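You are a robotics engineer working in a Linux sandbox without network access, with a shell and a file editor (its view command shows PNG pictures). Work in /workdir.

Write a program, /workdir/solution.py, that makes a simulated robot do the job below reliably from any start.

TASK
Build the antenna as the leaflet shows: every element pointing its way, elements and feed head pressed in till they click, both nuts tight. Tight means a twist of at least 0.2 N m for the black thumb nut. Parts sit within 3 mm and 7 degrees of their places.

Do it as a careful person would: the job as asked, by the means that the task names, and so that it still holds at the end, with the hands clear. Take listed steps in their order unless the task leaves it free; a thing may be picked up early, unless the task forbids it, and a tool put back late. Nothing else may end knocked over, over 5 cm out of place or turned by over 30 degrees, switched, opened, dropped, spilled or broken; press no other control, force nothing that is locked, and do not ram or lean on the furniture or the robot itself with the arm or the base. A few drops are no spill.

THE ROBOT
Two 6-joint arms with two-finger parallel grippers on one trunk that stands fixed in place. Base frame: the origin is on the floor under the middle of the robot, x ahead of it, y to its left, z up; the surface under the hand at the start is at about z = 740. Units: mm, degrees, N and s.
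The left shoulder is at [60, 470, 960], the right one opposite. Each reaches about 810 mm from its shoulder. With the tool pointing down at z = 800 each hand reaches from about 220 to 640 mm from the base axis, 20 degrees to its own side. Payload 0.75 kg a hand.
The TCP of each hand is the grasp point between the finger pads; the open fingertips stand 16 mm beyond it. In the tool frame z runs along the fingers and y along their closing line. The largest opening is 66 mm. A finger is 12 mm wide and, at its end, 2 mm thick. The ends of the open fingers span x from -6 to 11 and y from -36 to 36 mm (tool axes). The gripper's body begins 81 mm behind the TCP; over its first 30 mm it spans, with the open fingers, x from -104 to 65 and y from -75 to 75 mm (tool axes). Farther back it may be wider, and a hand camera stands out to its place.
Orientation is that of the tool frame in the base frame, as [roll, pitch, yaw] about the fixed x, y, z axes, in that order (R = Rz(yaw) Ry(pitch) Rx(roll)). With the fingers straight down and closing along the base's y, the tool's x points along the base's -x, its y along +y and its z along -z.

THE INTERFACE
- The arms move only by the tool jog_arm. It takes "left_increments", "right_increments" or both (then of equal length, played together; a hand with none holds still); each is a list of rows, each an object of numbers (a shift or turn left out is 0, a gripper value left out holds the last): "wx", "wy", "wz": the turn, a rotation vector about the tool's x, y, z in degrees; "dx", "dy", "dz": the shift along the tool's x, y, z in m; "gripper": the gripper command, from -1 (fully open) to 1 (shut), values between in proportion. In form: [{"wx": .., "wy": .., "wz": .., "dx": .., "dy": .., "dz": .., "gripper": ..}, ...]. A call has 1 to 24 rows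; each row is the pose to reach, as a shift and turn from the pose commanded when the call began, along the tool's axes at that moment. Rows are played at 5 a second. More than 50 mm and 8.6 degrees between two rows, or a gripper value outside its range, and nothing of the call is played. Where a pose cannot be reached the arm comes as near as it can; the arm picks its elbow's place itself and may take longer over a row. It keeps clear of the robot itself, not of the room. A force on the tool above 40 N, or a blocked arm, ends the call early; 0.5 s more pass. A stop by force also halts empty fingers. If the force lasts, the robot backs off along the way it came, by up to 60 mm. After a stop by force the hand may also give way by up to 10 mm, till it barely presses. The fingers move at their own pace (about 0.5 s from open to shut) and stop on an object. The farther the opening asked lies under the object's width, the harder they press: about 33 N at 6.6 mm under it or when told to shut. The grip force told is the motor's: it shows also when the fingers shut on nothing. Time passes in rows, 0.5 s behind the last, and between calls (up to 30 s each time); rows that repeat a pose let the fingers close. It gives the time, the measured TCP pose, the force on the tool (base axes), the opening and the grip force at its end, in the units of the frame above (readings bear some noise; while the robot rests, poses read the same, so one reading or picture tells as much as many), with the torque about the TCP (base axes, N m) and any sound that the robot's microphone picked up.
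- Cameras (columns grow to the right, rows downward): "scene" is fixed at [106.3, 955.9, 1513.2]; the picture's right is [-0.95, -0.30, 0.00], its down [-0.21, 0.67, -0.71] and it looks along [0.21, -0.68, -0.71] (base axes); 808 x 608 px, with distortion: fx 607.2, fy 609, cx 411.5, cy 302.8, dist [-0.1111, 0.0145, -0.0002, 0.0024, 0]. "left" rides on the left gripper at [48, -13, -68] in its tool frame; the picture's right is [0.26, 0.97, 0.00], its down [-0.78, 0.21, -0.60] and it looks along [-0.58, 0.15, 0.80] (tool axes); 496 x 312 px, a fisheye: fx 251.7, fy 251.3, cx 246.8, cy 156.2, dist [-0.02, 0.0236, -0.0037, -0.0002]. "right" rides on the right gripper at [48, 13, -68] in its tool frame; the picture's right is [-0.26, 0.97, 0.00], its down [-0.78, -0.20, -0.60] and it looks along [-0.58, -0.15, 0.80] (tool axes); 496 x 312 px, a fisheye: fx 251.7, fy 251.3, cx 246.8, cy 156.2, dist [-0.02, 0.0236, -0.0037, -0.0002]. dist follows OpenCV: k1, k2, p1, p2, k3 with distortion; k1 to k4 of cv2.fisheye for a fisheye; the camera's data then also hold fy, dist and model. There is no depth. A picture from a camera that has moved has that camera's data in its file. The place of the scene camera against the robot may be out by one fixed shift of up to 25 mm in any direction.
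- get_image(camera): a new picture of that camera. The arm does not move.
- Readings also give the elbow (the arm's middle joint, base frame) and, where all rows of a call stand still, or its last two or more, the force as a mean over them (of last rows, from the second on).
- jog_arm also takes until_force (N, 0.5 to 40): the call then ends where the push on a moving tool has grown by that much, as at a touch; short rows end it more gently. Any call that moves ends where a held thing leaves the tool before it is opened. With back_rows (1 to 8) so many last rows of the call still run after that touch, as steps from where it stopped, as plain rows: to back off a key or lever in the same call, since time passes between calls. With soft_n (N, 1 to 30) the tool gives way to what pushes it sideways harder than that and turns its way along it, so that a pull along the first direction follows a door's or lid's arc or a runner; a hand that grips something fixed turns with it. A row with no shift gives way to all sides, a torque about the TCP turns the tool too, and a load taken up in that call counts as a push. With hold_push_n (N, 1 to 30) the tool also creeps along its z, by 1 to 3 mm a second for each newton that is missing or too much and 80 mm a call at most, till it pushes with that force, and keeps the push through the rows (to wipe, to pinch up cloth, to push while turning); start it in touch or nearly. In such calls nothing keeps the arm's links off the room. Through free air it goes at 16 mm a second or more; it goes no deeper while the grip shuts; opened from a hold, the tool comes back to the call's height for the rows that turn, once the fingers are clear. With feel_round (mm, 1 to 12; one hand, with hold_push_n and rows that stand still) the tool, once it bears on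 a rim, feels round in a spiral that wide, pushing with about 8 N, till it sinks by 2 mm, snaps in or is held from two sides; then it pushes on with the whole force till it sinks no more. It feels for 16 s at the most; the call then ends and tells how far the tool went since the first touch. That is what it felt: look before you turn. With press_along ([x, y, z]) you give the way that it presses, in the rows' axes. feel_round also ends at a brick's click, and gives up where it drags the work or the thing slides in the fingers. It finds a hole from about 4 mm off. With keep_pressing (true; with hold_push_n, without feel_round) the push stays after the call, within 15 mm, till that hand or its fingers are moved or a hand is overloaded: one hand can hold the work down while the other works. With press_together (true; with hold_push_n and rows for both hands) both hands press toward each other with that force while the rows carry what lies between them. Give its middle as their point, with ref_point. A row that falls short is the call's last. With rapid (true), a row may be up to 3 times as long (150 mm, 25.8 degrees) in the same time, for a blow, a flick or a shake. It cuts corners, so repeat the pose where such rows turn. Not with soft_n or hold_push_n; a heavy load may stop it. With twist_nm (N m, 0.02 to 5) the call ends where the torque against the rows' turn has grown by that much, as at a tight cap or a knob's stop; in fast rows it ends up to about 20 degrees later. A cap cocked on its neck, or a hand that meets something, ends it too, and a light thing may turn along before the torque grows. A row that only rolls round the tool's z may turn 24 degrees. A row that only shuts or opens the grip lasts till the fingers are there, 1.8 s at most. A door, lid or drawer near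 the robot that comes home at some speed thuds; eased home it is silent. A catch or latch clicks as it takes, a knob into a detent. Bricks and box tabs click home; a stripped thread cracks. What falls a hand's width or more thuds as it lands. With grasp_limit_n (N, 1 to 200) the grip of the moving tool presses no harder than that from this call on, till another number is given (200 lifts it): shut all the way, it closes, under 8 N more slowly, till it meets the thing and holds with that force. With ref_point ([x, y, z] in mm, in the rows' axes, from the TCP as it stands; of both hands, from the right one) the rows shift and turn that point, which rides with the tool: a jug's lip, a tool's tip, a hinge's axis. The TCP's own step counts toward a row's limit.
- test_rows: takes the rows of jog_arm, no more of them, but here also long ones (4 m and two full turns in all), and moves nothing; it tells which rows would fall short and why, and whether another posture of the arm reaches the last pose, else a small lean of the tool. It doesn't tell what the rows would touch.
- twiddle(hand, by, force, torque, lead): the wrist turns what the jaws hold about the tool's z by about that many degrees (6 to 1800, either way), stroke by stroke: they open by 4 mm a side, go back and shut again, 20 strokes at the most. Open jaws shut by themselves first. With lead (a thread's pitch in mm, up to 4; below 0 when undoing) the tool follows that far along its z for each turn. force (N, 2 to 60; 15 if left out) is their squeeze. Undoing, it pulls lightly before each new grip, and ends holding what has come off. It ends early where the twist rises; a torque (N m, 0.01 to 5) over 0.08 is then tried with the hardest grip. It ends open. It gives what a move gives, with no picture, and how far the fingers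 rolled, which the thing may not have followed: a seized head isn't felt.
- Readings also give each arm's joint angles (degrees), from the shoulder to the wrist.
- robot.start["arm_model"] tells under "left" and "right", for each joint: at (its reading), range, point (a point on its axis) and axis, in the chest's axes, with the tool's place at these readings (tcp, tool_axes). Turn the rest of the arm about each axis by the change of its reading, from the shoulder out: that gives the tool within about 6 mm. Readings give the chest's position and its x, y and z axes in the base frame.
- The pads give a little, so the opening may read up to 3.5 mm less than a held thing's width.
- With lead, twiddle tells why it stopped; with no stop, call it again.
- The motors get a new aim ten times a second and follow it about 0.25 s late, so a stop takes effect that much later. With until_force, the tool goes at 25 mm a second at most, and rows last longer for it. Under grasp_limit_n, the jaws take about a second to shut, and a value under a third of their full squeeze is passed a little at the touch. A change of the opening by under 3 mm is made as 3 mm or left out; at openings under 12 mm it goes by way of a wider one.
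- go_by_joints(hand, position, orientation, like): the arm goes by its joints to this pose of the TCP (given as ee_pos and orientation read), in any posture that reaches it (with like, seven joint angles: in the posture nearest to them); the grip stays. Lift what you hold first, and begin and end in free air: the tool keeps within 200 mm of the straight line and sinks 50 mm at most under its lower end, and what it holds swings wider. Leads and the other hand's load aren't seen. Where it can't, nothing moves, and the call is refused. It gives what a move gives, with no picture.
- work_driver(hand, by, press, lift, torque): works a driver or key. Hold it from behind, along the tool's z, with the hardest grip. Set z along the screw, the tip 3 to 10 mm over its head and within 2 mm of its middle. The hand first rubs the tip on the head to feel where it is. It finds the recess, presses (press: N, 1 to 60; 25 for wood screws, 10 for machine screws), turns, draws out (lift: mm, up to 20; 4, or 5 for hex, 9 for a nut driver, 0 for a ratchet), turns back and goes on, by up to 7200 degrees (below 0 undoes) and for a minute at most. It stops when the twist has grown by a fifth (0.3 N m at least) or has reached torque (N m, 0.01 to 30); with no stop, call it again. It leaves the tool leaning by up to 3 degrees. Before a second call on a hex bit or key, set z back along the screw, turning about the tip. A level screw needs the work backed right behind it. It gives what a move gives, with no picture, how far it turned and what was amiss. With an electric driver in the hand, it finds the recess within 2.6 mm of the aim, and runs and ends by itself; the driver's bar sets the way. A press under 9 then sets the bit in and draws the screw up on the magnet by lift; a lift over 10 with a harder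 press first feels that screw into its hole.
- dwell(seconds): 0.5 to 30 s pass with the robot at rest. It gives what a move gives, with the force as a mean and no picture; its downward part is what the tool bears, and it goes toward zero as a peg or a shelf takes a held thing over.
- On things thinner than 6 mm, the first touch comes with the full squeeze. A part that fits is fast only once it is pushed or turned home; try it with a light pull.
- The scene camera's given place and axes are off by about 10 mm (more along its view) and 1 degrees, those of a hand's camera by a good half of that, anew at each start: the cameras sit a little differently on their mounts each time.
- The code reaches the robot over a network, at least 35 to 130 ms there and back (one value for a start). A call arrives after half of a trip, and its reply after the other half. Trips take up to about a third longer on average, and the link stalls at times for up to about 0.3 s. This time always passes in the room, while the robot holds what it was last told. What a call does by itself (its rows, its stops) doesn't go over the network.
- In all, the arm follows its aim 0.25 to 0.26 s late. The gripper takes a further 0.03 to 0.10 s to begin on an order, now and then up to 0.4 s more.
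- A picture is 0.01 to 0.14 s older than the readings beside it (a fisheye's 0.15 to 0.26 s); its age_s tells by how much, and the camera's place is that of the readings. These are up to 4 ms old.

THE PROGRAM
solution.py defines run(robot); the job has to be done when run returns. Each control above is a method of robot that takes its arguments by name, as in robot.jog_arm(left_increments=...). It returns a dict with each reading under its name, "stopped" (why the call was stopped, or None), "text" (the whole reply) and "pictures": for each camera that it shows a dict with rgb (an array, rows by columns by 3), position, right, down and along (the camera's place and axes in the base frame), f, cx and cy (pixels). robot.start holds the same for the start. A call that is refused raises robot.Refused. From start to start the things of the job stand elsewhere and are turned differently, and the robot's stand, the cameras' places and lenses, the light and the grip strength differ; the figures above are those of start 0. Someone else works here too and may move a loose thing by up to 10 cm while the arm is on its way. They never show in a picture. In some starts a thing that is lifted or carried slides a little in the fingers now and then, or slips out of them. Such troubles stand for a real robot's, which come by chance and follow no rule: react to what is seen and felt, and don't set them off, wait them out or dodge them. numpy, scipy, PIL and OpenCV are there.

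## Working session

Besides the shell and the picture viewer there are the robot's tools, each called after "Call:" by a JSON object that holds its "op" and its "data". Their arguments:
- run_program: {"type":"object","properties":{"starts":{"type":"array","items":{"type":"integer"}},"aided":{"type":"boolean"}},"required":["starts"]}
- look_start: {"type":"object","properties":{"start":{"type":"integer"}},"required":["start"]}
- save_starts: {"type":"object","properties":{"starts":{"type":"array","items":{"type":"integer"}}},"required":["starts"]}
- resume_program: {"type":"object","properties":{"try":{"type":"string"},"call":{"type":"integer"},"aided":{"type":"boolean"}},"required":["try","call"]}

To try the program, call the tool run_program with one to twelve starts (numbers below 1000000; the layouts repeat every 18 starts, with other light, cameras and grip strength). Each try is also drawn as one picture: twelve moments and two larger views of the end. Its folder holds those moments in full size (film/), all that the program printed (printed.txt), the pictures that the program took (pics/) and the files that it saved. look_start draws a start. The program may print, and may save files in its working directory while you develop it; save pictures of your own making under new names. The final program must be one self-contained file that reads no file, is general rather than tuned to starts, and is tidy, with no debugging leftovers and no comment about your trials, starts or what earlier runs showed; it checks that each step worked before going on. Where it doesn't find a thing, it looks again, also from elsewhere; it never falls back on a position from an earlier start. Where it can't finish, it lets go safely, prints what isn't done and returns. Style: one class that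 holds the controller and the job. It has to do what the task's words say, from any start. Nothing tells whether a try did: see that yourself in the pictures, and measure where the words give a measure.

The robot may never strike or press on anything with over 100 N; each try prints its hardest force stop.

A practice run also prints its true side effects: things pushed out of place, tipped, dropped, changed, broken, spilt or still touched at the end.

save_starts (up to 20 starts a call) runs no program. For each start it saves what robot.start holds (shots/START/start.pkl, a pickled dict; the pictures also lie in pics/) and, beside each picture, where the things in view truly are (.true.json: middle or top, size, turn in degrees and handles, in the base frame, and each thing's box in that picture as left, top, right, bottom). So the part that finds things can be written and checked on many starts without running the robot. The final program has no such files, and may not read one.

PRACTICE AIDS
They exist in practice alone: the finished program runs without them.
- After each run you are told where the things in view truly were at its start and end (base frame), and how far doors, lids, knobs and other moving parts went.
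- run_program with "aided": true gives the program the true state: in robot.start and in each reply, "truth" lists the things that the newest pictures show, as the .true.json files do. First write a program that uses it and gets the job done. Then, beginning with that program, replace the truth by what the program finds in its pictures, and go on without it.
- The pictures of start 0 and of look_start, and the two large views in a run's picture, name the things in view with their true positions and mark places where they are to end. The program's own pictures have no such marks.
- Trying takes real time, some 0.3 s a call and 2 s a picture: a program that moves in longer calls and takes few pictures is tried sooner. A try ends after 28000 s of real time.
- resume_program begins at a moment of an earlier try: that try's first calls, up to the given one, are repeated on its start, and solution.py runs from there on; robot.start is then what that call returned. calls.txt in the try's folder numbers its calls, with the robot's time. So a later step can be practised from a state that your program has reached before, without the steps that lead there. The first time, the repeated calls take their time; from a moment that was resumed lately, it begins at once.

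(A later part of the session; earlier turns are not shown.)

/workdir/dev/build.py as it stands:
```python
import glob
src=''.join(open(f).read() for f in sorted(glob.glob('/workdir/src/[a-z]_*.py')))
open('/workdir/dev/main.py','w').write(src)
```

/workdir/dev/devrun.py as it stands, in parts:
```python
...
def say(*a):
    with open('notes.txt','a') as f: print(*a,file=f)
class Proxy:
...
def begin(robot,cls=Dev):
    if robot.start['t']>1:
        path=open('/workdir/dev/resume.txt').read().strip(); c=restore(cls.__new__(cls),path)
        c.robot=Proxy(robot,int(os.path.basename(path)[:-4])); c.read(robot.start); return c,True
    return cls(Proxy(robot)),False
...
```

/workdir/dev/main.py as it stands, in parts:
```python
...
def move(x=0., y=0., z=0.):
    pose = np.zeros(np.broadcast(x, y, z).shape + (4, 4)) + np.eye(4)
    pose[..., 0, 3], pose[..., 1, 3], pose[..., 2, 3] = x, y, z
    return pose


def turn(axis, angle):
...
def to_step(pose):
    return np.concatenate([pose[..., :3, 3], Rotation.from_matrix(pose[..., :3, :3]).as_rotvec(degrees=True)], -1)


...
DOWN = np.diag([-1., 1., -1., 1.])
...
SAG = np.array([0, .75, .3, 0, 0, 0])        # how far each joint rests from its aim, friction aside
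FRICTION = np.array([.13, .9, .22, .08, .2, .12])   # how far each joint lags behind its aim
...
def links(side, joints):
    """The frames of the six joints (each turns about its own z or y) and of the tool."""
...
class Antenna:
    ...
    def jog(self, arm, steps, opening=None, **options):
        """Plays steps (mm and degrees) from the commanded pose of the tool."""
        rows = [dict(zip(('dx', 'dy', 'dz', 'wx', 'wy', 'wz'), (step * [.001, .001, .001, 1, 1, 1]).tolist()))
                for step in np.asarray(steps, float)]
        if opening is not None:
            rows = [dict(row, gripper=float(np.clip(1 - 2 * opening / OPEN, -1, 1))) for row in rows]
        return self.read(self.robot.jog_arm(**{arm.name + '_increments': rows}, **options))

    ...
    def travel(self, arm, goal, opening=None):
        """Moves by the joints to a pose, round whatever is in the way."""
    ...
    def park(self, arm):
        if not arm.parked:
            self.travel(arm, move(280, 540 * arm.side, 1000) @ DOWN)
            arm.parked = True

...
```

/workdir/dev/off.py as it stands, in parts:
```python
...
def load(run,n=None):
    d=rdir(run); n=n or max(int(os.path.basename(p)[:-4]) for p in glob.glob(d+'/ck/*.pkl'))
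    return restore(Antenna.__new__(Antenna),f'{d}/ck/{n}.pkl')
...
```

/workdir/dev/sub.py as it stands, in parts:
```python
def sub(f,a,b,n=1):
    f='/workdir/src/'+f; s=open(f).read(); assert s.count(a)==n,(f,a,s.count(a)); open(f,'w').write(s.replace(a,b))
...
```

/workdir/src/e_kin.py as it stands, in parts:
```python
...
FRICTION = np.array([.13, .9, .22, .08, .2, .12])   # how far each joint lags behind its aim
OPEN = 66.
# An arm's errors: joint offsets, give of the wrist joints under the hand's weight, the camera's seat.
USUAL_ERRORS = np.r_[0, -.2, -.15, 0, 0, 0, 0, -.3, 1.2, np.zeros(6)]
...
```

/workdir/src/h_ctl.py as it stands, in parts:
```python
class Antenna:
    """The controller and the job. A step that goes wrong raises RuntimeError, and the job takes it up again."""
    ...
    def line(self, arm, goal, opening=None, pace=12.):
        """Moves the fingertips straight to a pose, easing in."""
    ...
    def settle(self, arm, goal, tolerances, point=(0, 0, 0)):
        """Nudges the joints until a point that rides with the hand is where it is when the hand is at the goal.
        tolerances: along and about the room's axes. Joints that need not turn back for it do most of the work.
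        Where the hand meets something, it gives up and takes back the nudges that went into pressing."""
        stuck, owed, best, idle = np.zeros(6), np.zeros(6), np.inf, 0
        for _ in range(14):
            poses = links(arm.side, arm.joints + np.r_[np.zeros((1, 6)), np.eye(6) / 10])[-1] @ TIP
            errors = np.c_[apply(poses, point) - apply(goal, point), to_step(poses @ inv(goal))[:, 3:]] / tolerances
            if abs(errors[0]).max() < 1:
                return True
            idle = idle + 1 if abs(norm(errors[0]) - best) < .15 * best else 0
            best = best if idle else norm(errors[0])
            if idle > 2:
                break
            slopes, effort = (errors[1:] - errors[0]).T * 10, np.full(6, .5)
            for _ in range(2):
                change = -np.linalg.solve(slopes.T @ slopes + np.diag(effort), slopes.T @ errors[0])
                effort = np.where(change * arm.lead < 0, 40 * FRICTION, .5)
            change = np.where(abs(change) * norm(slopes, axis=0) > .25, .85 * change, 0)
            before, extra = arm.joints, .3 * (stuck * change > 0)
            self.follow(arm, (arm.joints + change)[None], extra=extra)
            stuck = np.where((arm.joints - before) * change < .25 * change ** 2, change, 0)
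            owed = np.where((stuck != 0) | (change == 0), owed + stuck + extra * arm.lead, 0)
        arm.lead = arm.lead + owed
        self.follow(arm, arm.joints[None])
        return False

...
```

```bash
cd /workdir; cat > dev/t6.py <<'E'
from devrun import *
def run(robot):
    c,resumed=begin(robot); out=[]
    try:
        a=c.arms[0]; c.park(c.arms[1])
        for P in (move(450,50,900)@turn('z',100)@DOWN, move(450,330,900)@turn('y',-30)@DOWN, move(330,200,880)@turn('z',-90)@DOWN):
            c.travel(a,P); q0=a.readings+a.lead-SAG; q=q0.copy(); rec=[]
            amp=np.array([.06,.3,.1,.06,.08,.07])
            for s in [1]*8+[0]*2+[-1]*10+[0]*2+[1]*10:
                q1=q+s*amp; c.jog(a,[to_step(inv(links(1,q)[-1])@links(1,q1)[-1])]*2); q=q1; rec.append((q-q0,a.readings-q0,np.array(c.reply['left_joint angles'])[[0,1,3,4,5,6]]*[-1,1,1,-1,1,-1]-q0,a.tool,np.array(c.reply['left_elbow'])))
            out.append((q0,rec)); a.lead=FRICTION.copy()
        pickle.dump(out,open('out.pkl','wb'))
    except Exception: say(traceback.format_exc())
E
cat solution.py
```

```text
import sys; sys.path.insert(0,'/workdir/dev')
from t6 import run
```

Call:
{"op": "run_program", "data": {"starts": [0]}}

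```text
start 0: the program ran to its end; ended at 120 s after 100 calls; force stops 0; side effects: none; picture: runs/024_start0/film.png
truly, at the start (base frame, mm): upper boom middle [268.0, 174.0, 758.0], turned -90.0 degrees; red antenna element middle [568.0, 428.0, 747.0], turned 74.0 degrees; red antenna element middle [595.0, -278.0, 747.0], turned -4.0 degrees; orange antenna element middle [579.0, 236.0, 747.0], turned 180.0 degrees; orange antenna element middle [404.0, -77.0, 761.0], turned 89.0 degrees; yellow antenna element middle [206.0, 367.0, 747.0], turned -98.0 degrees; yellow antenna element middle [494.0, 118.0, 752.0], turned -75.0 degrees; green antenna element middle [369.0, 593.0, 747.0], turned -87.0 degrees; green antenna element middle [431.0, -7.0, 747.0], turned -158.0 degrees; blue antenna element middle [543.0, 315.0, 747.0], turned 141.0 degrees; blue antenna element middle [315.0, -173.0, 747.0], turned -91.0 degrees; purple antenna element middle [248.0, 598.0, 748.0], turned -170.0 degrees; purple antenna element middle [589.0, 21.0, 748.0], turned -87.0 degrees; brass spacer middle [258.0, 646.0, 750.0], turned -179.0 degrees; white spacer middle [352.0, 327.0, 750.0], turned 5.0 degrees; black thumb nut middle [260.0, -161.0, 756.0], turned 130.0 degrees
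truly, at the end (base frame, mm): upper boom middle [268.0, 174.0, 758.0], turned -90.0 degrees; red antenna element middle [568.0, 428.0, 747.0], turned 74.0 degrees; red antenna element middle [595.0, -278.0, 747.0], turned -4.0 degrees; orange antenna element middle [579.0, 236.0, 747.0], turned 180.0 degrees; orange antenna element middle [404.0, -77.0, 761.0], turned 89.0 degrees; yellow antenna element middle [206.0, 367.0, 747.0], turned -98.0 degrees; yellow antenna element middle [494.0, 118.0, 752.0], turned -75.0 degrees; green antenna element middle [369.0, 593.0, 747.0], turned -87.0 degrees; green antenna element middle [431.0, -7.0, 747.0], turned -158.0 degrees; blue antenna element middle [543.0, 315.0, 747.0], turned 141.0 degrees; blue antenna element middle [315.0, -173.0, 747.0], turned -91.0 degrees; purple antenna element middle [248.0, 598.0, 748.0], turned -170.0 degrees; purple antenna element middle [589.0, 21.0, 748.0], turned -87.0 degrees; brass spacer middle [258.0, 646.0, 750.0], turned -179.0 degrees; white spacer middle [352.0, 327.0, 750.0], turned 5.0 degrees; black thumb nut middle [260.0, -161.0, 756.0], turned 130.0 degrees
```

```bash
cd /workdir; export OMP_NUM_THREADS=1; python3 - <<'E'
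import pickle, numpy as np, sys
sys.path.insert(0,'dev')
from main import *
np.set_printoptions(precision=2, suppress=True, linewidth=220)
out=pickle.load(open(f'runs/024_start0/out.pkl','rb'))
for q0,rec in out:
    print(q0)
    E=np.array([to_step(inv(links(1,q0+j)[-1])@t) for c,m,j,t,e in rec]); print('FK(joints) vs tool: mean',E.mean(0),'sd',E.std(0))
for q0,rec in out[:2]:
    for c,m,j,t,e in rec[:24]: print(c,m,j,e)
E
```

```text
[ -46.88   51.38   37.21   -0.17   92.01 -147.23]
FK(joints) vs tool: mean [-0.12 -0.07 -0.03 -0.   -0.05 -0.05] sd [0.24 0.31 0.29 0.05 0.05 0.04]
[-26.     0.52 122.35  25.48  30.33 -45.5 ]
FK(joints) vs tool: mean [-0.03  0.12 -0.02 -0.01 -0.04 -0.06] sd [0.29 0.24 0.23 0.04 0.05 0.05]
[-45.55  12.8  106.45  -0.08  61.01  44.8 ]
FK(joints) vs tool: mean [-0.11 -0.06 -0.01  0.   -0.06 -0.05] sd [0.23 0.22 0.23 0.05 0.05 0.05]
[0.06 0.3  0.1  0.06 0.08 0.07] [ 0.08  0.45 -0.1  -0.01  0.24  0.22] [ 0.08  0.42 -0.11 -0.03  0.19  0.33] [ 247.1  270.9 1098.7]
[0.12 0.6  0.2  0.12 0.16 0.14] [ 0.11  0.74 -0.3   0.1   0.32  0.26] [ 0.08  0.62 -0.11  0.07  0.19  0.33] [ 247.1  270.9 1097.8]
[0.18 0.9  0.3  0.18 0.24 0.21] [ 0.2   1.1  -0.05  0.04  0.7   0.33] [ 0.18  1.12 -0.11  0.07  0.69  0.33] [ 248.1  270.2 1095. ]
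[0.24 1.2  0.4  0.24 0.32 0.28] [0.23 1.25 0.34 0.2  0.41 0.26] [0.18 1.12 0.49 0.17 0.19 0.33] [ 248.1  270.2 1095. ]
[0.3  1.5  0.5  0.3  0.4  0.35] [0.43 1.32 0.64 0.18 0.18 0.45] [0.48 1.32 0.59 0.17 0.19 0.53] [ 249.1  271.  1093.9]
[0.36 1.8  0.6  0.36 0.48 0.42] [0.46 1.77 0.4  0.29 0.5  0.48] [0.48 1.72 0.59 0.27 0.39 0.53] [ 250.1  270.  1093. ]
[0.42 2.1  0.7  0.42 0.56 0.49] [ 0.5   2.6  -0.12  0.31  1.13  0.48] [0.48 2.52 0.09 0.27 1.09 0.53] [ 251.1  269.1 1088.9]
[0.48 2.4  0.8  0.48 0.64 0.56] [ 0.5   2.64 -0.17  0.45  1.17  0.5 ] [0.48 2.52 0.09 0.37 1.09 0.53] [ 251.1  269.1 1088.9]
[0.48 2.4  0.8  0.48 0.64 0.56] [ 0.5   2.64 -0.14  0.45  1.14  0.5 ] [0.48 2.52 0.09 0.37 1.09 0.53] [ 251.1  269.1 1088.9]
[0.48 2.4  0.8  0.48 0.64 0.56] [0.5  2.61 0.   0.42 1.16 0.48] [0.48 2.52 0.19 0.37 0.99 0.53] [ 251.1  269.1 1088.9]
[0.42 2.1  0.7  0.42 0.56 0.49] [ 0.48  2.74 -0.16  0.47  1.29  0.47] [ 0.48  2.72 -0.01  0.47  1.19  0.53] [ 252.   268.8 1088.1]
[0.36 1.8  0.6  0.36 0.48 0.42] [ 0.49  2.73 -0.15  0.34  1.25  0.47] [ 0.48  2.72 -0.11  0.37  1.19  0.53] [ 252.   268.8 1088.1]
[0.3  1.5  0.5  0.3  0.4  0.35] [ 0.48  2.78 -0.07  0.39  0.84  0.47] [0.48 2.72 0.09 0.37 0.69 0.53] [ 252.   268.8 1088.1]
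[0.24 1.2  0.4  0.24 0.32 0.28] [0.38 2.73 0.03 0.39 0.8  0.38] [0.38 2.72 0.09 0.37 0.69 0.43] [ 251.   268.2 1088.1]
[0.18 0.9  0.3  0.18 0.24 0.21] [ 0.39  2.75 -0.1   0.28  0.74  0.38] [0.38 2.72 0.09 0.27 0.59 0.43] [ 251.   268.2 1088.1]
[0.12 0.6  0.2  0.12 0.16 0.14] [ 0.32  2.71 -0.25  0.03  0.74  0.31] [ 0.38  2.62 -0.11 -0.03  0.59  0.33] [ 251.   268.2 1088.1]
[0.06 0.3  0.1  0.06 0.08 0.07] [ 0.22  2.72 -0.31  0.05  0.64  0.22] [ 0.28  2.62 -0.11 -0.03  0.49  0.33] [ 251.   268.2 1088.1]
[ 0.  0.  0. -0.  0.  0.] [ 0.13  2.64 -1.33  0.05  1.03  0.15] [ 0.18  2.62 -1.31 -0.03  0.99  0.23] [ 250.   268.1 1088. ]
[-0.06 -0.3  -0.1  -0.06 -0.08 -0.07] [ 0.12  2.55 -1.19  0.03  0.75  0.14] [ 0.08  2.62 -1.21 -0.03  0.69  0.13] [ 250.   268.1 1088. ]
[-0.12 -0.6  -0.2  -0.12 -0.16 -0.14] [ 0.1   2.15 -0.83  0.01  0.2   0.13] [ 0.08  2.32 -1.11 -0.03  0.29  0.13] [ 250.2  268.  1090. ]
[-0.12 -0.6  -0.2  -0.12 -0.16 -0.14] [ 0.09  2.25 -1.11  0.01  0.39  0.12] [ 0.08  2.22 -1.11 -0.03  0.29  0.13] [ 250.2  268.  1090. ]
[-0.12 -0.6  -0.2  -0.12 -0.16 -0.14] [ 0.08  2.38 -1.41  0.01  0.56  0.11] [ 0.08  2.22 -1.11 -0.03  0.29  0.13] [ 250.2  268.  1090. ]
[-0.06 -0.3  -0.1  -0.06 -0.08 -0.07] [ 0.09  2.28 -1.08 -0.02  0.47  0.11] [ 0.08  2.22 -0.91 -0.03  0.29  0.13] [ 248.9  268.1 1089.9]
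[ 0.  0.  0. -0.  0.  0.] [ 0.12  2.26 -0.79 -0.08  0.48  0.14] [ 0.08  2.12 -0.61 -0.03  0.39  0.13] [ 248.9  268.1 1089.9]
[0.06 0.3  0.1  0.06 0.08 0.07] [-0.02  1.62  0.39  0.19 -0.16  0.03] [-0.    1.58  0.35 -0.08 -0.13  0.3 ] [ 122.9  438.9 1258.2]
[0.12 0.6  0.2  0.12 0.16 0.14] [ 0.33  1.58  0.43 -0.33 -0.14  0.78] [ 0.3   1.58  0.45 -0.28 -0.13  0.8 ] [ 124.2  438.9 1258.1]
[0.18 0.9  0.3  0.18 0.24 0.21] [ 0.32  1.56  0.49 -0.3  -0.03  0.74] [ 0.3   1.58  0.45 -0.38  0.07  0.9 ] [ 123.1  440.  1258. ]
[0.24 1.2  0.4  0.24 0.32 0.28] [ 0.36  1.54  0.5  -0.26  0.28  0.82] [ 0.4   1.58  0.45 -0.38  0.37  0.9 ] [ 123.1  440.  1258. ]
[0.3  1.5  0.5  0.3  0.4  0.35] [0.34 1.57 0.51 0.2  0.32 0.41] [0.4  1.58 0.55 0.22 0.37 0.5 ] [ 124.   439.9 1258. ]
[0.36 1.8  0.6  0.36 0.48 0.42] [0.32 1.57 0.64 0.3  0.36 0.27] [0.4  1.58 0.55 0.22 0.37 0.5 ] [ 124.   439.  1257.9]
[0.42 2.1  0.7  0.42 0.56 0.49] [0.37 1.78 0.76 0.74 0.28 0.13] [0.4  1.78 0.75 0.62 0.37 0.3 ] [ 124.8  439.  1256.9]
[0.48 2.4  0.8  0.48 0.64 0.56] [0.48 2.16 0.83 0.36 0.52 0.55] [0.5  2.18 0.75 0.22 0.57 0.8 ] [ 127.  438. 1257.]
[0.48 2.4  0.8  0.48 0.64 0.56] [0.49 2.16 0.87 0.39 0.47 0.52] [0.5  2.18 0.75 0.22 0.57 0.8 ] [ 127.  438. 1257.]
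[0.48 2.4  0.8  0.48 0.64 0.56] [0.52 2.17 0.86 0.24 0.53 0.68] [0.5  2.28 0.75 0.22 0.57 0.8 ] [ 127.  438. 1257.]
[0.42 2.1  0.7  0.42 0.56 0.49] [0.52 2.23 0.82 0.24 0.79 0.5 ] [0.5  2.28 0.75 0.12 0.87 0.7 ] [ 127.  438. 1257.]
[0.36 1.8  0.6  0.36 0.48 0.42] [0.47 2.25 0.76 0.04 0.88 0.73] [0.5  2.28 0.75 0.12 0.87 0.7 ] [ 127.  438. 1257.]
[0.3  1.5  0.5  0.3  0.4  0.35] [ 0.45  2.27  0.76 -0.25  0.84  1.23] [ 0.4   2.28  0.75 -0.28  0.87  1.2 ] [ 127.  438. 1257.]
[0.24 1.2  0.4  0.24 0.32 0.28] [ 0.35  2.21  0.81 -0.15  0.78  0.79] [ 0.3   2.28  0.75 -0.18  0.87  0.8 ] [ 127.  438. 1257.]
[0.18 0.9  0.3  0.18 0.24 0.21] [0.21 2.19 0.75 0.15 0.47 0.24] [0.2  2.18 0.75 0.02 0.47 0.5 ] [ 126.   438.  1257.1]
[0.12 0.6  0.2  0.12 0.16 0.14] [ 0.27  2.22  0.68 -0.07  0.27  0.32] [ 0.2   2.18  0.65 -0.08  0.37  0.3 ] [ 126.   438.  1257.1]
[0.06 0.3  0.1  0.06 0.08 0.07] [ 0.24  1.92  0.71 -0.32  0.22  0.65] [ 0.2   1.88  0.65 -0.38  0.27  0.7 ] [ 125.1  439.1 1257. ]
[ 0. -0.  0.  0.  0.  0.] [ 0.17  1.69  0.3  -0.52  0.5   0.64] [ 0.2   1.68  0.35 -0.68  0.47  0.9 ] [ 124.1  439.  1258. ]
[-0.06 -0.3  -0.1  -0.06 -0.08 -0.07] [ 0.19  1.34  0.28 -0.87  0.52  0.94] [ 0.2   1.38  0.25 -0.88  0.47  1.1 ] [ 123.   440.1 1258. ]
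[-0.12 -0.6  -0.2  -0.12 -0.16 -0.14] [ 0.06  0.98  0.2  -0.26  0.38  0.23] [-0.    0.98  0.25 -0.28  0.47  0.3 ] [ 120.1  441.  1257.9]
[-0.12 -0.6  -0.2  -0.12 -0.16 -0.14] [ 0.04  0.98  0.14 -0.29  0.45  0.25] [-0.    0.88  0.15 -0.28  0.47  0.3 ] [ 120.1  441.  1257.9]
[-0.12 -0.6  -0.2  -0.12 -0.16 -0.14] [ 0.06  0.88  0.16 -0.36  0.37  0.35] [-0.    0.88  0.15 -0.28  0.47  0.3 ] [ 120.1  441.  1257.9]
[-0.06 -0.3  -0.1  -0.06 -0.08 -0.07] [ 0.03  0.85  0.22 -0.53  0.1   0.73] [-0.    0.88  0.15 -0.58  0.17  0.8 ] [ 120.1  441.  1257.9]
[ 0. -0.  0.  0.  0.  0.] [ 0.03  0.85  0.18 -0.84  0.14  1.  ] [-0.    0.88  0.15 -0.88  0.17  1.1 ] [ 120.1  441.  1257.9]
```

```bash
cd /workdir; export OMP_NUM_THREADS=1; python3 - <<'E'
import pickle, numpy as np, sys
sys.path.insert(0,'dev')
from main import *
np.set_printoptions(precision=2, suppress=True, linewidth=220)
out=pickle.load(open(f'runs/024_start0/out.pkl','rb'))
for q0,rec in out[1:3]:
    print(q0)
    for c,m,j,t,e in rec:
        C=links(1,q0+c)[-1]
        # remove the part explained by J2's lag
        q=q0+c; q[1]=q0[1]+m[1]; C2=links(1,q)[-1]
        print(C[:3,3],Rotation.from_matrix(C[:3,:3]).as_euler('xyz',degrees=True),'| dev', (t[:3,3]-C2[:3,3]), to_step(t@inv(C2))[3:], '| dq',(m-c))
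E
```

```text
[-26.     0.52 122.35  25.48  30.33 -45.5 ]
[446.53 330.48 923.73] [-179.16   31.23 -179.42] | dev [-1.08 -0.2  -1.31] [ 0.05  0.04 -0.2 ] | dq [-0.08  1.32  0.29  0.13 -0.24 -0.04]
[445.87 331.5  920.93] [-179.52   30.84 -179.61] | dev [-0.62  0.68 -1.28] [-0.1   0.16 -0.2 ] | dq [ 0.21  0.98  0.23 -0.45 -0.3   0.64]
[445.19 332.53 918.14] [-179.87   30.44 -179.79] | dev [-0.63  0.15 -1.07] [-0.18  0.15 -0.14] | dq [ 0.14  0.66  0.19 -0.48 -0.27  0.53]
[444.48 333.56 915.37] [ 179.78   30.05 -179.98] | dev [-0.74  0.32 -0.87] [-0.08  0.24 -0.08] | dq [ 0.12  0.34  0.1  -0.5  -0.04  0.54]
[443.76 334.6  912.6 ] [179.43  29.65 179.84] | dev [ 0.09 -0.03 -0.03] [-0.09 -0.01  0.02] | dq [ 0.04  0.07  0.01 -0.1  -0.08  0.06]
[443.02 335.65 909.85] [179.09  29.26 179.67] | dev [-0.11 -0.56 -0.1 ] [-0.17 -0.03  0.08] | dq [-0.04 -0.23  0.04 -0.06 -0.12 -0.15]
[442.27 336.71 907.11] [178.74  28.86 179.5 ] | dev [ 0.48 -0.48  0.16] [-0.09 -0.25 -0.02] | dq [-0.05 -0.32  0.06  0.32 -0.28 -0.36]
[441.49 337.77 904.38] [178.41  28.46 179.33] | dev [ 0.   -0.37 -0.08] [-0.15 -0.02  0.03] | dq [ 0.   -0.24  0.03 -0.12 -0.12 -0.01]
[441.49 337.77 904.38] [178.41  28.46 179.33] | dev [-0.1  -0.27 -0.27] [-0.15 -0.02  0.03] | dq [ 0.01 -0.24  0.07 -0.09 -0.17 -0.04]
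[441.49 337.77 904.38] [178.41  28.46 179.33] | dev [-0.29 -0.17 -0.38] [-0.16  0.06  0.03] | dq [ 0.04 -0.23  0.06 -0.24 -0.11  0.12]
[442.27 336.71 907.11] [178.74  28.86 179.5 ] | dev [-1.15  1.34 -1.08] [0.07 0.34 0.27] | dq [ 0.1   0.13  0.12 -0.18  0.23  0.01]
[443.02 335.65 909.85] [179.09  29.26 179.67] | dev [-1.86  1.77 -1.57] [0.24 0.55 0.17] | dq [ 0.11  0.45  0.16 -0.32  0.4   0.31]
[443.76 334.6  912.6 ] [179.43  29.65 179.84] | dev [-2.65  2.1  -2.35] [ 0.4   0.75 -0.14] | dq [ 0.15  0.77  0.26 -0.55  0.44  0.88]
[444.48 333.56 915.37] [ 179.78   30.05 -179.98] | dev [-3.42  2.47 -3.12] [0.42 0.84 0.05] | dq [ 0.11  1.01  0.41 -0.39  0.46  0.51]
[445.19 332.53 918.14] [-179.87   30.44 -179.79] | dev [-2.94  1.91 -2.88] [0.33 0.58 0.1 ] | dq [ 0.03  1.29  0.45 -0.03  0.23  0.03]
[445.87 331.5  920.93] [-179.52   30.84 -179.61] | dev [-2.73  2.34 -3.03] [0.23 0.58 0.15] | dq [ 0.15  1.62  0.48 -0.19  0.11  0.18]
[446.53 330.48 923.73] [-179.16   31.23 -179.42] | dev [-3.57  2.7  -3.92] [ 0.36  0.78 -0.06] | dq [ 0.18  1.62  0.61 -0.38  0.14  0.58]
[447.18 329.47 926.55] [-178.79   31.62 -179.23] | dev [-2.83  2.52 -2.69] [0.37 0.81 0.09] | dq [ 0.17  1.69  0.3  -0.52  0.5   0.64]
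[447.8  328.47 929.37] [-178.43   32.01 -179.03] | dev [-3.57  3.08 -3.46] [0.43 1.05 0.03] | dq [ 0.25  1.64  0.38 -0.81  0.6   1.01]
[448.41 327.47 932.21] [-178.06   32.39 -178.83] | dev [-2.98  3.42 -3.16] [0.59 0.79 0.13] | dq [ 0.18  1.58  0.4  -0.14  0.54  0.37]
[448.41 327.47 932.21] [-178.06   32.39 -178.83] | dev [-2.88  3.22 -2.89] [0.6  0.79 0.13] | dq [ 0.16  1.58  0.34 -0.17  0.61  0.39]
[448.41 327.47 932.21] [-178.06   32.39 -178.83] | dev [-2.84  3.15 -2.98] [0.55 0.78 0.08] | dq [ 0.18  1.48  0.36 -0.24  0.53  0.49]
[447.8  328.47 929.37] [-178.43   32.01 -179.03] | dev [-2.38  1.33 -2.45] [ 0.31  0.58 -0.27] | dq [ 0.09  1.15  0.32 -0.47  0.18  0.8 ]
[447.18 329.47 926.55] [-178.79   31.62 -179.23] | dev [-2.09 -0.01 -1.79] [ 0.05  0.56 -0.31] | dq [ 0.03  0.85  0.18 -0.84  0.14  1.  ]
[446.53 330.48 923.73] [-179.16   31.23 -179.42] | dev [-1.32 -0.34 -1.09] [ 0.06  0.36 -0.41] | dq [ 0.01  0.53  0.1  -0.65  0.05  0.93]
[445.87 331.5  920.93] [-179.52   30.84 -179.61] | dev [-1.74 -0.47 -1.44] [-0.02  0.45 -0.35] | dq [ 0.    0.21  0.15 -0.79  0.04  0.94]
[445.19 332.53 918.14] [-179.87   30.44 -179.79] | dev [-1.45 -0.8  -1.21] [-0.02  0.33 -0.44] | dq [-0.03 -0.09  0.15 -0.67 -0.06  0.89]
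[444.48 333.56 915.37] [ 179.78   30.05 -179.98] | dev [-1.03 -0.65 -0.68] [-0.04  0.27 -0.24] | dq [-0.04 -0.36  0.05 -0.52  0.05  0.59]
[443.76 334.6  912.6 ] [179.43  29.65 179.84] | dev [-0.65 -0.62 -0.48] [ 0.08  0.13 -0.43] | dq [-0.04 -0.53  0.06 -0.31 -0.04  0.64]
[443.02 335.65 909.85] [179.09  29.26 179.67] | dev [-1.47 -0.29 -1.1 ] [ 0.1   0.46 -0.52] | dq [ 0.05 -0.45  0.07 -0.84  0.12  1.26]
[442.27 336.71 907.11] [178.74  28.86 179.5 ] | dev [-0.88  0.65 -0.75] [ 0.12  0.31 -0.12] | dq [ 0.08 -0.39  0.05 -0.37  0.17  0.55]
[441.49 337.77 904.38] [178.41  28.46 179.33] | dev [-1.3   0.63 -1.2 ] [ 0.04  0.4  -0.12] | dq [ 0.11 -0.49  0.13 -0.55  0.11  0.67]
[-45.55  12.8  106.45  -0.08  61.01  44.8 ]
[329.25 195.99 890.59] [-179.47   -0.51   89.65] | dev [-1.29  1.25 -1.29] [0.23 0.2  0.25] | dq [-0.01 -0.04  0.29  0.01  0.01 -0.27]
[328.78 197.3  888.14] [-179.17   -0.88   89.6 ] | dev [-1.49  0.71 -0.53] [0.23 0.27 0.3 ] | dq [-0.06 -0.01  0.12 -0.05  0.23 -0.34]
[328.3  198.61 885.7 ] [-178.86   -1.26   89.56] | dev [-0.91 -0.2  -0.1 ] [ 0.03  0.15 -0.06] | dq [-0.08 -0.12  0.03 -0.1   0.1   0.03]
[327.81 199.94 883.28] [-178.56   -1.63   89.51] | dev [-0.51 -1.14  0.43] [-0.08  0.   -0.11] | dq [-0.14 -0.21 -0.1  -0.07  0.04  0.01]
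[327.31 201.28 880.87] [-178.25   -2.     89.46] | dev [-0.03 -1.15  0.59] [-0.11 -0.06 -0.07] | dq [-0.1  -0.13 -0.14 -0.05  0.01 -0.02]
[326.79 202.62 878.48] [-177.94   -2.38   89.41] | dev [ 0.03 -1.34  0.93] [ 0.01 -0.17 -0.11] | dq [-0.21  0.02 -0.21  0.14  0.1  -0.17]
[326.26 203.98 876.09] [-177.63   -2.75   89.35] | dev [ 0.21 -1.45  0.94] [-0.06 -0.17 -0.07] | dq [-0.17 -0.13 -0.22  0.09  0.06 -0.16]
[325.71 205.35 873.73] [-177.32   -3.11   89.3 ] | dev [ 0.47 -1.83  0.94] [-0.08 -0.33 -0.02] | dq [-0.23 -0.2  -0.22  0.19 -0.06 -0.32]
[325.71 205.35 873.73] [-177.32   -3.11   89.3 ] | dev [ 0.3  -1.66  0.8 ] [-0.09 -0.25 -0.02] | dq [-0.2  -0.18 -0.19  0.11 -0.05 -0.25]
[325.71 205.35 873.73] [-177.32   -3.11   89.3 ] | dev [ 0.1  -1.36  0.63] [ 0.   -0.26 -0.02] | dq [-0.23 -0.17 -0.15  0.19 -0.02 -0.31]
[326.26 203.98 876.09] [-177.63   -2.75   89.35] | dev [-0.08 -0.35  0.09] [ 0.04 -0.09 -0.15] | dq [-0.1   0.17 -0.02  0.1  -0.01 -0.  ]
[326.79 202.62 878.48] [-177.94   -2.38   89.41] | dev [-0.47  0.86 -0.07] [ 0.27  0.08 -0.19] | dq [-0.04  0.5   0.03  0.17  0.22  0.06]
[327.31 201.28 880.87] [-178.25   -2.     89.46] | dev [-1.    1.61 -0.46] [ 0.33  0.27 -0.12] | dq [0.04 0.8  0.13 0.06 0.3  0.13]
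[327.81 199.94 883.28] [-178.56   -1.63   89.51] | dev [-1.07  1.51 -1.17] [ 0.32  0.1  -0.08] | dq [-0.04  1.06  0.28  0.18  0.02 -0.05]
[328.3  198.61 885.7 ] [-178.86   -1.26   89.56] | dev [-1.71  2.18 -1.51] [ 0.5   0.21 -0.12] | dq [-0.06  1.34  0.36  0.23  0.14 -0.06]
[328.78 197.3  888.14] [-179.17   -0.88   89.6 ] | dev [-2.27  2.56 -1.75] [ 0.59  0.33 -0.16] | dq [-0.07  1.6   0.42  0.21  0.22 -0.02]
[329.25 195.99 890.59] [-179.47   -0.51   89.65] | dev [-2.01  1.94 -1.95] [ 0.48  0.15 -0.22] | dq [-0.13  1.58  0.45  0.26 -0.01 -0.05]
[329.7  194.69 893.06] [-179.77   -0.13   89.69] | dev [-2.19  2.46 -2.15] [ 0.59  0.19 -0.27] | dq [-0.12  1.81  0.5   0.32  0.06 -0.02]
[330.14 193.41 895.54] [179.93   0.25  89.73] | dev [-2.43  2.55 -1.95] [ 0.5   0.44 -0.01] | dq [-0.01  1.75  0.45  0.05  0.22 -0.03]
[330.56 192.13 898.03] [179.63   0.63  89.77] | dev [-2.92  2.49 -2.31] [ 0.67  0.32 -0.16] | dq [-0.17  1.63  0.52  0.27  0.18 -0.15]
[330.56 192.13 898.03] [179.63   0.63  89.77] | dev [-2.89  2.36 -2.51] [ 0.62  0.27 -0.16] | dq [-0.19  1.56  0.57  0.27  0.07 -0.16]
[330.56 192.13 898.03] [179.63   0.63  89.77] | dev [-2.86  2.04 -2.24] [ 0.6   0.26 -0.16] | dq [-0.22  1.58  0.51  0.27  0.1  -0.19]
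[330.14 193.41 895.54] [179.93   0.25  89.73] | dev [-2.62  0.85 -2.04] [ 0.38  0.11 -0.12] | dq [-0.29  1.22  0.46  0.21 -0.1  -0.27]
[329.7  194.69 893.06] [-179.77   -0.13   89.69] | dev [-2.32 -0.19 -1.46] [ 0.13  0.13 -0.18] | dq [-0.26  0.91  0.33 -0.01 -0.14 -0.08]
[329.25 195.99 890.59] [-179.47   -0.51   89.65] | dev [-2.01 -1.23 -0.91] [-0.04  0.04 -0.14] | dq [-0.31  0.61  0.2  -0.07 -0.2  -0.14]
[328.78 197.3  888.14] [-179.17   -0.88   89.6 ] | dev [-1.19 -1.7  -0.13] [-0.02 -0.17 -0.2 ] | dq [-0.36  0.33  0.03  0.12 -0.16 -0.22]
[328.3  198.61 885.7 ] [-178.86   -1.26   89.56] | dev [-1.48 -1.74  0.19] [ 0.02 -0.06 -0.16] | dq [-0.37  0.03 -0.04  0.06  0.02 -0.24]
[327.81 199.94 883.28] [-178.56   -1.63   89.51] | dev [-1.08 -2.27  0.32] [-0.13 -0.14 -0.12] | dq [-0.36 -0.29 -0.07  0.   -0.12 -0.24]
[327.31 201.28 880.87] [-178.25   -2.     89.46] | dev [-0.92 -1.96  0.04] [-0.07 -0.22 -0.07] | dq [-0.35 -0.33 -0.01  0.1  -0.19 -0.33]
[326.79 202.62 878.48] [-177.94   -2.38   89.41] | dev [-1.02 -2.19 -0.11] [-0.04 -0.32 -0.13] | dq [-0.44 -0.34  0.02  0.21 -0.27 -0.42]
[326.26 203.98 876.09] [-177.63   -2.75   89.35] | dev [-0.85 -1.89  0.17] [-0.12 -0.13 -0.17] | dq [-0.3  -0.19 -0.05  0.01 -0.13 -0.14]
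[325.71 205.35 873.73] [-177.32   -3.11   89.3 ] | dev [-0.54 -2.52  0.65] [-0.17 -0.22 -0.21] | dq [-0.35 -0.22 -0.16  0.04 -0.11 -0.15]
```

```bash
cd /workdir/dev; python3 - <<'E'
from sub import *
sub('h_ctl.py',"""            before, extra = arm.joints, .3 * (stuck * change > 0)
""","""            before, extra = arm.joints, np.where(change * arm.lead < 0, -CAUTION, .3 * (stuck * change > 0))
""")
sub('e_kin.py',"OPEN = 66.\n","CAUTION = np.array([.7, .25, .7, .7, .7, .7])       # the share of that lag that is left out when a nudge turns back\nOPEN = 66.\n")
E
python3 build.py; cat sub.py; cat > t6.py <<'E'
from devrun import *
def run(robot):
    c=Antenna(Proxy(robot)); out=[]
    try:
        a=c.arms[0]; c.park(c.arms[1]); rng=np.random.default_rng(1)
        for P in (move(450,80,900)@turn('z',100)@DOWN, move(450,330,900)@turn('y',-30)@DOWN, move(330,200,880)@turn('z',-90)@DOWN):
          for v in (0,.6,1.):
            main.CAUTION=np.array([v,v/3,v,v,v,v]); res=[]
            for k in range(5):
                G=move(*rng.normal(0,1.5,3))@P
                if k==0: c.travel(a,move(z=14)@P)
                else: c.line(a,move(z=12)@a.pose)
                c.line(a,G,pace=5); n=c.robot.n; e0=(a.pose-G)[:3,3]
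                ok=Antenna.settle(c,a,G,(.5,.5,2.5,1.2,1.2,1.2)); n=c.robot.n-n; e1=(a.pose-G)[:3,3]
                c.line(a,move(z=-4)@a.pose,pace=2); e2=(a.pose-G)[:3,3]+[0,0,4]
                res.append((n,ok,*e0,*e1,*e2))
            R=np.array(res,float); say(P[:3,3],v,'n',R[:,0],'ok',R[:,1].sum(),'rms',np.sqrt((R[:,2:]**2).mean(0)).round(1))
    except Exception: say(traceback.format_exc())
E
```

```text
def sub(f,a,b,n=1):
    f='/workdir/src/'+f; s=open(f).read(); assert s.count(a)==n,(f,a,s.count(a)); open(f,'w').write(s.replace(a,b))
def cut(f,a,b,new):
    f='/workdir/src/'+f; s=open(f).read(); i=s.index(a); j=s.index(b,i) if b else len(s); open(f,'w').write(s[:i]+new+s[j:])
```

Call:
{"op": "run_program", "data": {"starts": [0,25]}}

```text
start 0: the program ran to its end; ended at 339 s after 269 calls; force stops 0; side effects: none; picture: runs/025_start0/film.png
truly, at the start (base frame, mm): upper boom middle [268.0, 174.0, 758.0], turned -90.0 degrees; red antenna element middle [568.0, 428.0, 747.0], turned 74.0 degrees; red antenna element middle [595.0, -278.0, 747.0], turned -4.0 degrees; orange antenna element middle [579.0, 236.0, 747.0], turned 180.0 degrees; orange antenna element middle [404.0, -77.0, 761.0], turned 89.0 degrees; yellow antenna element middle [206.0, 367.0, 747.0], turned -98.0 degrees; yellow antenna element middle [494.0, 118.0, 752.0], turned -75.0 degrees; green antenna element middle [369.0, 593.0, 747.0], turned -87.0 degrees; green antenna element middle [431.0, -7.0, 747.0], turned -158.0 degrees; blue antenna element middle [543.0, 315.0, 747.0], turned 141.0 degrees; blue antenna element middle [315.0, -173.0, 747.0], turned -91.0 degrees; purple antenna element middle [248.0, 598.0, 748.0], turned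 -170.0 degrees; purple antenna element middle [589.0, 21.0, 748.0], turned -87.0 degrees; brass spacer middle [258.0, 646.0, 750.0], turned -179.0 degrees; white spacer middle [352.0, 327.0, 750.0], turned 5.0 degrees; black thumb nut middle [260.0, -161.0, 756.0], turned 130.0 degrees
truly, at the end (base frame, mm): upper boom middle [268.0, 174.0, 758.0], turned -90.0 degrees; red antenna element middle [568.0, 428.0, 747.0], turned 74.0 degrees; red antenna element middle [595.0, -278.0, 747.0], turned -4.0 degrees; orange antenna element middle [579.0, 236.0, 747.0], turned 180.0 degrees; orange antenna element middle [404.0, -77.0, 761.0], turned 89.0 degrees; yellow antenna element middle [206.0, 367.0, 747.0], turned -98.0 degrees; yellow antenna element middle [494.0, 118.0, 752.0], turned -75.0 degrees; green antenna element middle [369.0, 593.0, 747.0], turned -87.0 degrees; green antenna element middle [431.0, -7.0, 747.0], turned -158.0 degrees; blue antenna element middle [543.0, 315.0, 747.0], turned 141.0 degrees; blue antenna element middle [315.0, -173.0, 747.0], turned -91.0 degrees; purple antenna element middle [248.0, 598.0, 748.0], turned -170.0 degrees; purple antenna element middle [589.0, 21.0, 748.0], turned -87.0 degrees; brass spacer middle [258.0, 646.0, 750.0], turned -179.0 degrees; white spacer middle [352.0, 327.0, 750.0], turned 5.0 degrees; black thumb nut middle [260.0, -161.0, 756.0], turned 130.0 degrees

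start 25: the program ran to its end; ended at 364 s after 305 calls; force stops 0; side effects: none; picture: runs/025_start25/film.png
truly, at the start (base frame, mm): upper boom middle [230.0, 69.0, 758.0], turned -90.0 degrees; red antenna element middle [536.0, 475.0, 760.0], turned -90.0 degrees; red antenna element middle [520.0, -77.0, 747.0], turned -177.0 degrees; orange antenna element middle [336.0, 251.0, 747.0], turned -48.0 degrees; orange antenna element middle [573.0, 129.0, 747.0], turned 99.0 degrees; yellow antenna element middle [513.0, 425.0, 761.0], turned -90.0 degrees; yellow antenna element middle [356.0, -107.0, 747.0], turned -180.0 degrees; green antenna element middle [546.0, 287.0, 747.0], turned 93.0 degrees; green antenna element middle [478.0, -250.0, 762.0], turned -88.0 degrees; blue antenna element middle [462.0, 564.0, 747.0], turned -14.0 degrees; blue antenna element middle [557.0, -200.0, 747.0], turned -175.0 degrees; purple antenna element middle [362.0, 553.0, 748.0], turned 53.0 degrees; purple antenna element middle [576.0, -141.0, 748.0], turned 3.0 degrees; brass spacer middle [230.0, 415.0, 750.0], turned -76.0 degrees; white spacer middle [327.0, 414.0, 758.0], turned 115.0 degrees; black thumb nut middle [370.0, 68.0, 748.0], turned -106.0 degrees
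truly, at the end (base frame, mm): upper boom middle [230.0, 69.0, 758.0], turned -90.0 degrees; red antenna element middle [536.0, 475.0, 760.0], turned -90.0 degrees; red antenna element middle [520.0, -77.0, 747.0], turned -177.0 degrees; orange antenna element middle [336.0, 251.0, 747.0], turned -48.0 degrees; orange antenna element middle [573.0, 129.0, 747.0], turned 99.0 degrees; yellow antenna element middle [513.0, 425.0, 761.0], turned -90.0 degrees; yellow antenna element middle [356.0, -107.0, 747.0], turned -180.0 degrees; green antenna element middle [546.0, 287.0, 747.0], turned 93.0 degrees; green antenna element middle [478.0, -250.0, 762.0], turned -88.0 degrees; blue antenna element middle [462.0, 564.0, 747.0], turned -14.0 degrees; blue antenna element middle [557.0, -200.0, 747.0], turned -175.0 degrees; purple antenna element middle [362.0, 553.0, 748.0], turned 53.0 degrees; purple antenna element middle [576.0, -141.0, 748.0], turned 3.0 degrees; brass spacer middle [230.0, 415.0, 750.0], turned -76.0 degrees; white spacer middle [327.0, 414.0, 758.0], turned 115.0 degrees; black thumb nut middle [370.0, 68.0, 748.0], turned -106.0 degrees
```

```bash
cd /workdir; cat runs/025_start*/notes.txt
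```

```text
[450.  80. 900.] 0 n [4. 6. 4. 1. 2.] ok 5.0 rms [1.1 0.6 2.3 0.3 0.3 1.4 0.7 0.8 1.7]
[450.  80. 900.] 0.6 n [4. 1. 2. 1. 1.] ok 5.0 rms [0.7 1.1 2.4 0.4 0.3 1.2 0.8 0.3 2. ]
[450.  80. 900.] 1.0 n [ 2.  3.  3.  3. 15.] ok 4.0 rms [0.8 1.3 3.7 0.5 0.3 0.7 0.8 0.5 1.1]
[450. 330. 900.] 0 n [1. 1. 1. 3. 1.] ok 5.0 rms [2.1 1.1 1.9 0.3 0.4 1.  0.8 1.  1.2]
[450. 330. 900.] 0.6 n [2. 3. 5. 8. 4.] ok 5.0 rms [1.9 1.1 2.4 0.4 0.2 1.1 1.2 1.2 1.4]
[450. 330. 900.] 1.0 n [2. 2. 2. 2. 1.] ok 5.0 rms [2.3 0.9 2.5 0.4 0.2 0.8 0.5 0.6 1.5]
[330. 200. 880.] 0 n [0. 2. 1. 2. 7.] ok 5.0 rms [1.4 1.2 2.3 0.3 0.3 0.7 1.1 1.3 1.8]
[330. 200. 880.] 0.6 n [2. 7. 3. 3. 3.] ok 5.0 rms [1.4 1.  2.8 0.2 0.3 0.8 1.  1.2 0.8]
[330. 200. 880.] 1.0 n [2. 2. 2. 5. 2.] ok 5.0 rms [1.3 1.4 2.9 0.3 0.2 0.9 1.  0.5 1.1]
[450.  80. 900.] 0 n [1. 1. 1. 7. 8.] ok 5.0 rms [1.  1.1 4.  0.2 0.3 1.2 1.2 1.3 4. ]
[450.  80. 900.] 0.6 n [2. 2. 8. 9. 7.] ok 5.0 rms [1.9 0.7 4.9 0.3 0.2 1.2 0.9 0.9 2.5]
[450.  80. 900.] 1.0 n [ 5.  3.  1. 13.  2.] ok 5.0 rms [1.2 1.1 4.2 0.3 0.4 1.3 0.9 1.3 3.7]
[450. 330. 900.] 0 n [3. 8. 1. 3. 1.] ok 5.0 rms [2.2 0.6 3.1 0.3 0.3 0.8 1.  1.9 1.3]
[450. 330. 900.] 0.6 n [2. 4. 3. 3. 1.] ok 5.0 rms [1.9 1.  2.8 0.3 0.2 0.8 0.7 0.4 0.7]
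[450. 330. 900.] 1.0 n [1. 3. 8. 4. 2.] ok 5.0 rms [2.1 1.4 3.2 0.3 0.3 1.3 0.8 0.7 1.5]
[330. 200. 880.] 0 n [7. 1. 5. 4. 3.] ok 5.0 rms [1.9 1.6 3.2 0.3 0.3 1.1 0.9 1.3 1.7]
[330. 200. 880.] 0.6 n [2. 2. 2. 2. 4.] ok 5.0 rms [1.4 1.2 3.3 0.3 0.3 0.6 0.9 0.7 1.1]
[330. 200. 880.] 1.0 n [2. 7. 4. 2. 5.] ok 4.0 rms [1.2 1.5 3.2 0.6 0.3 0.8 0.8 0.5 1.7]
```

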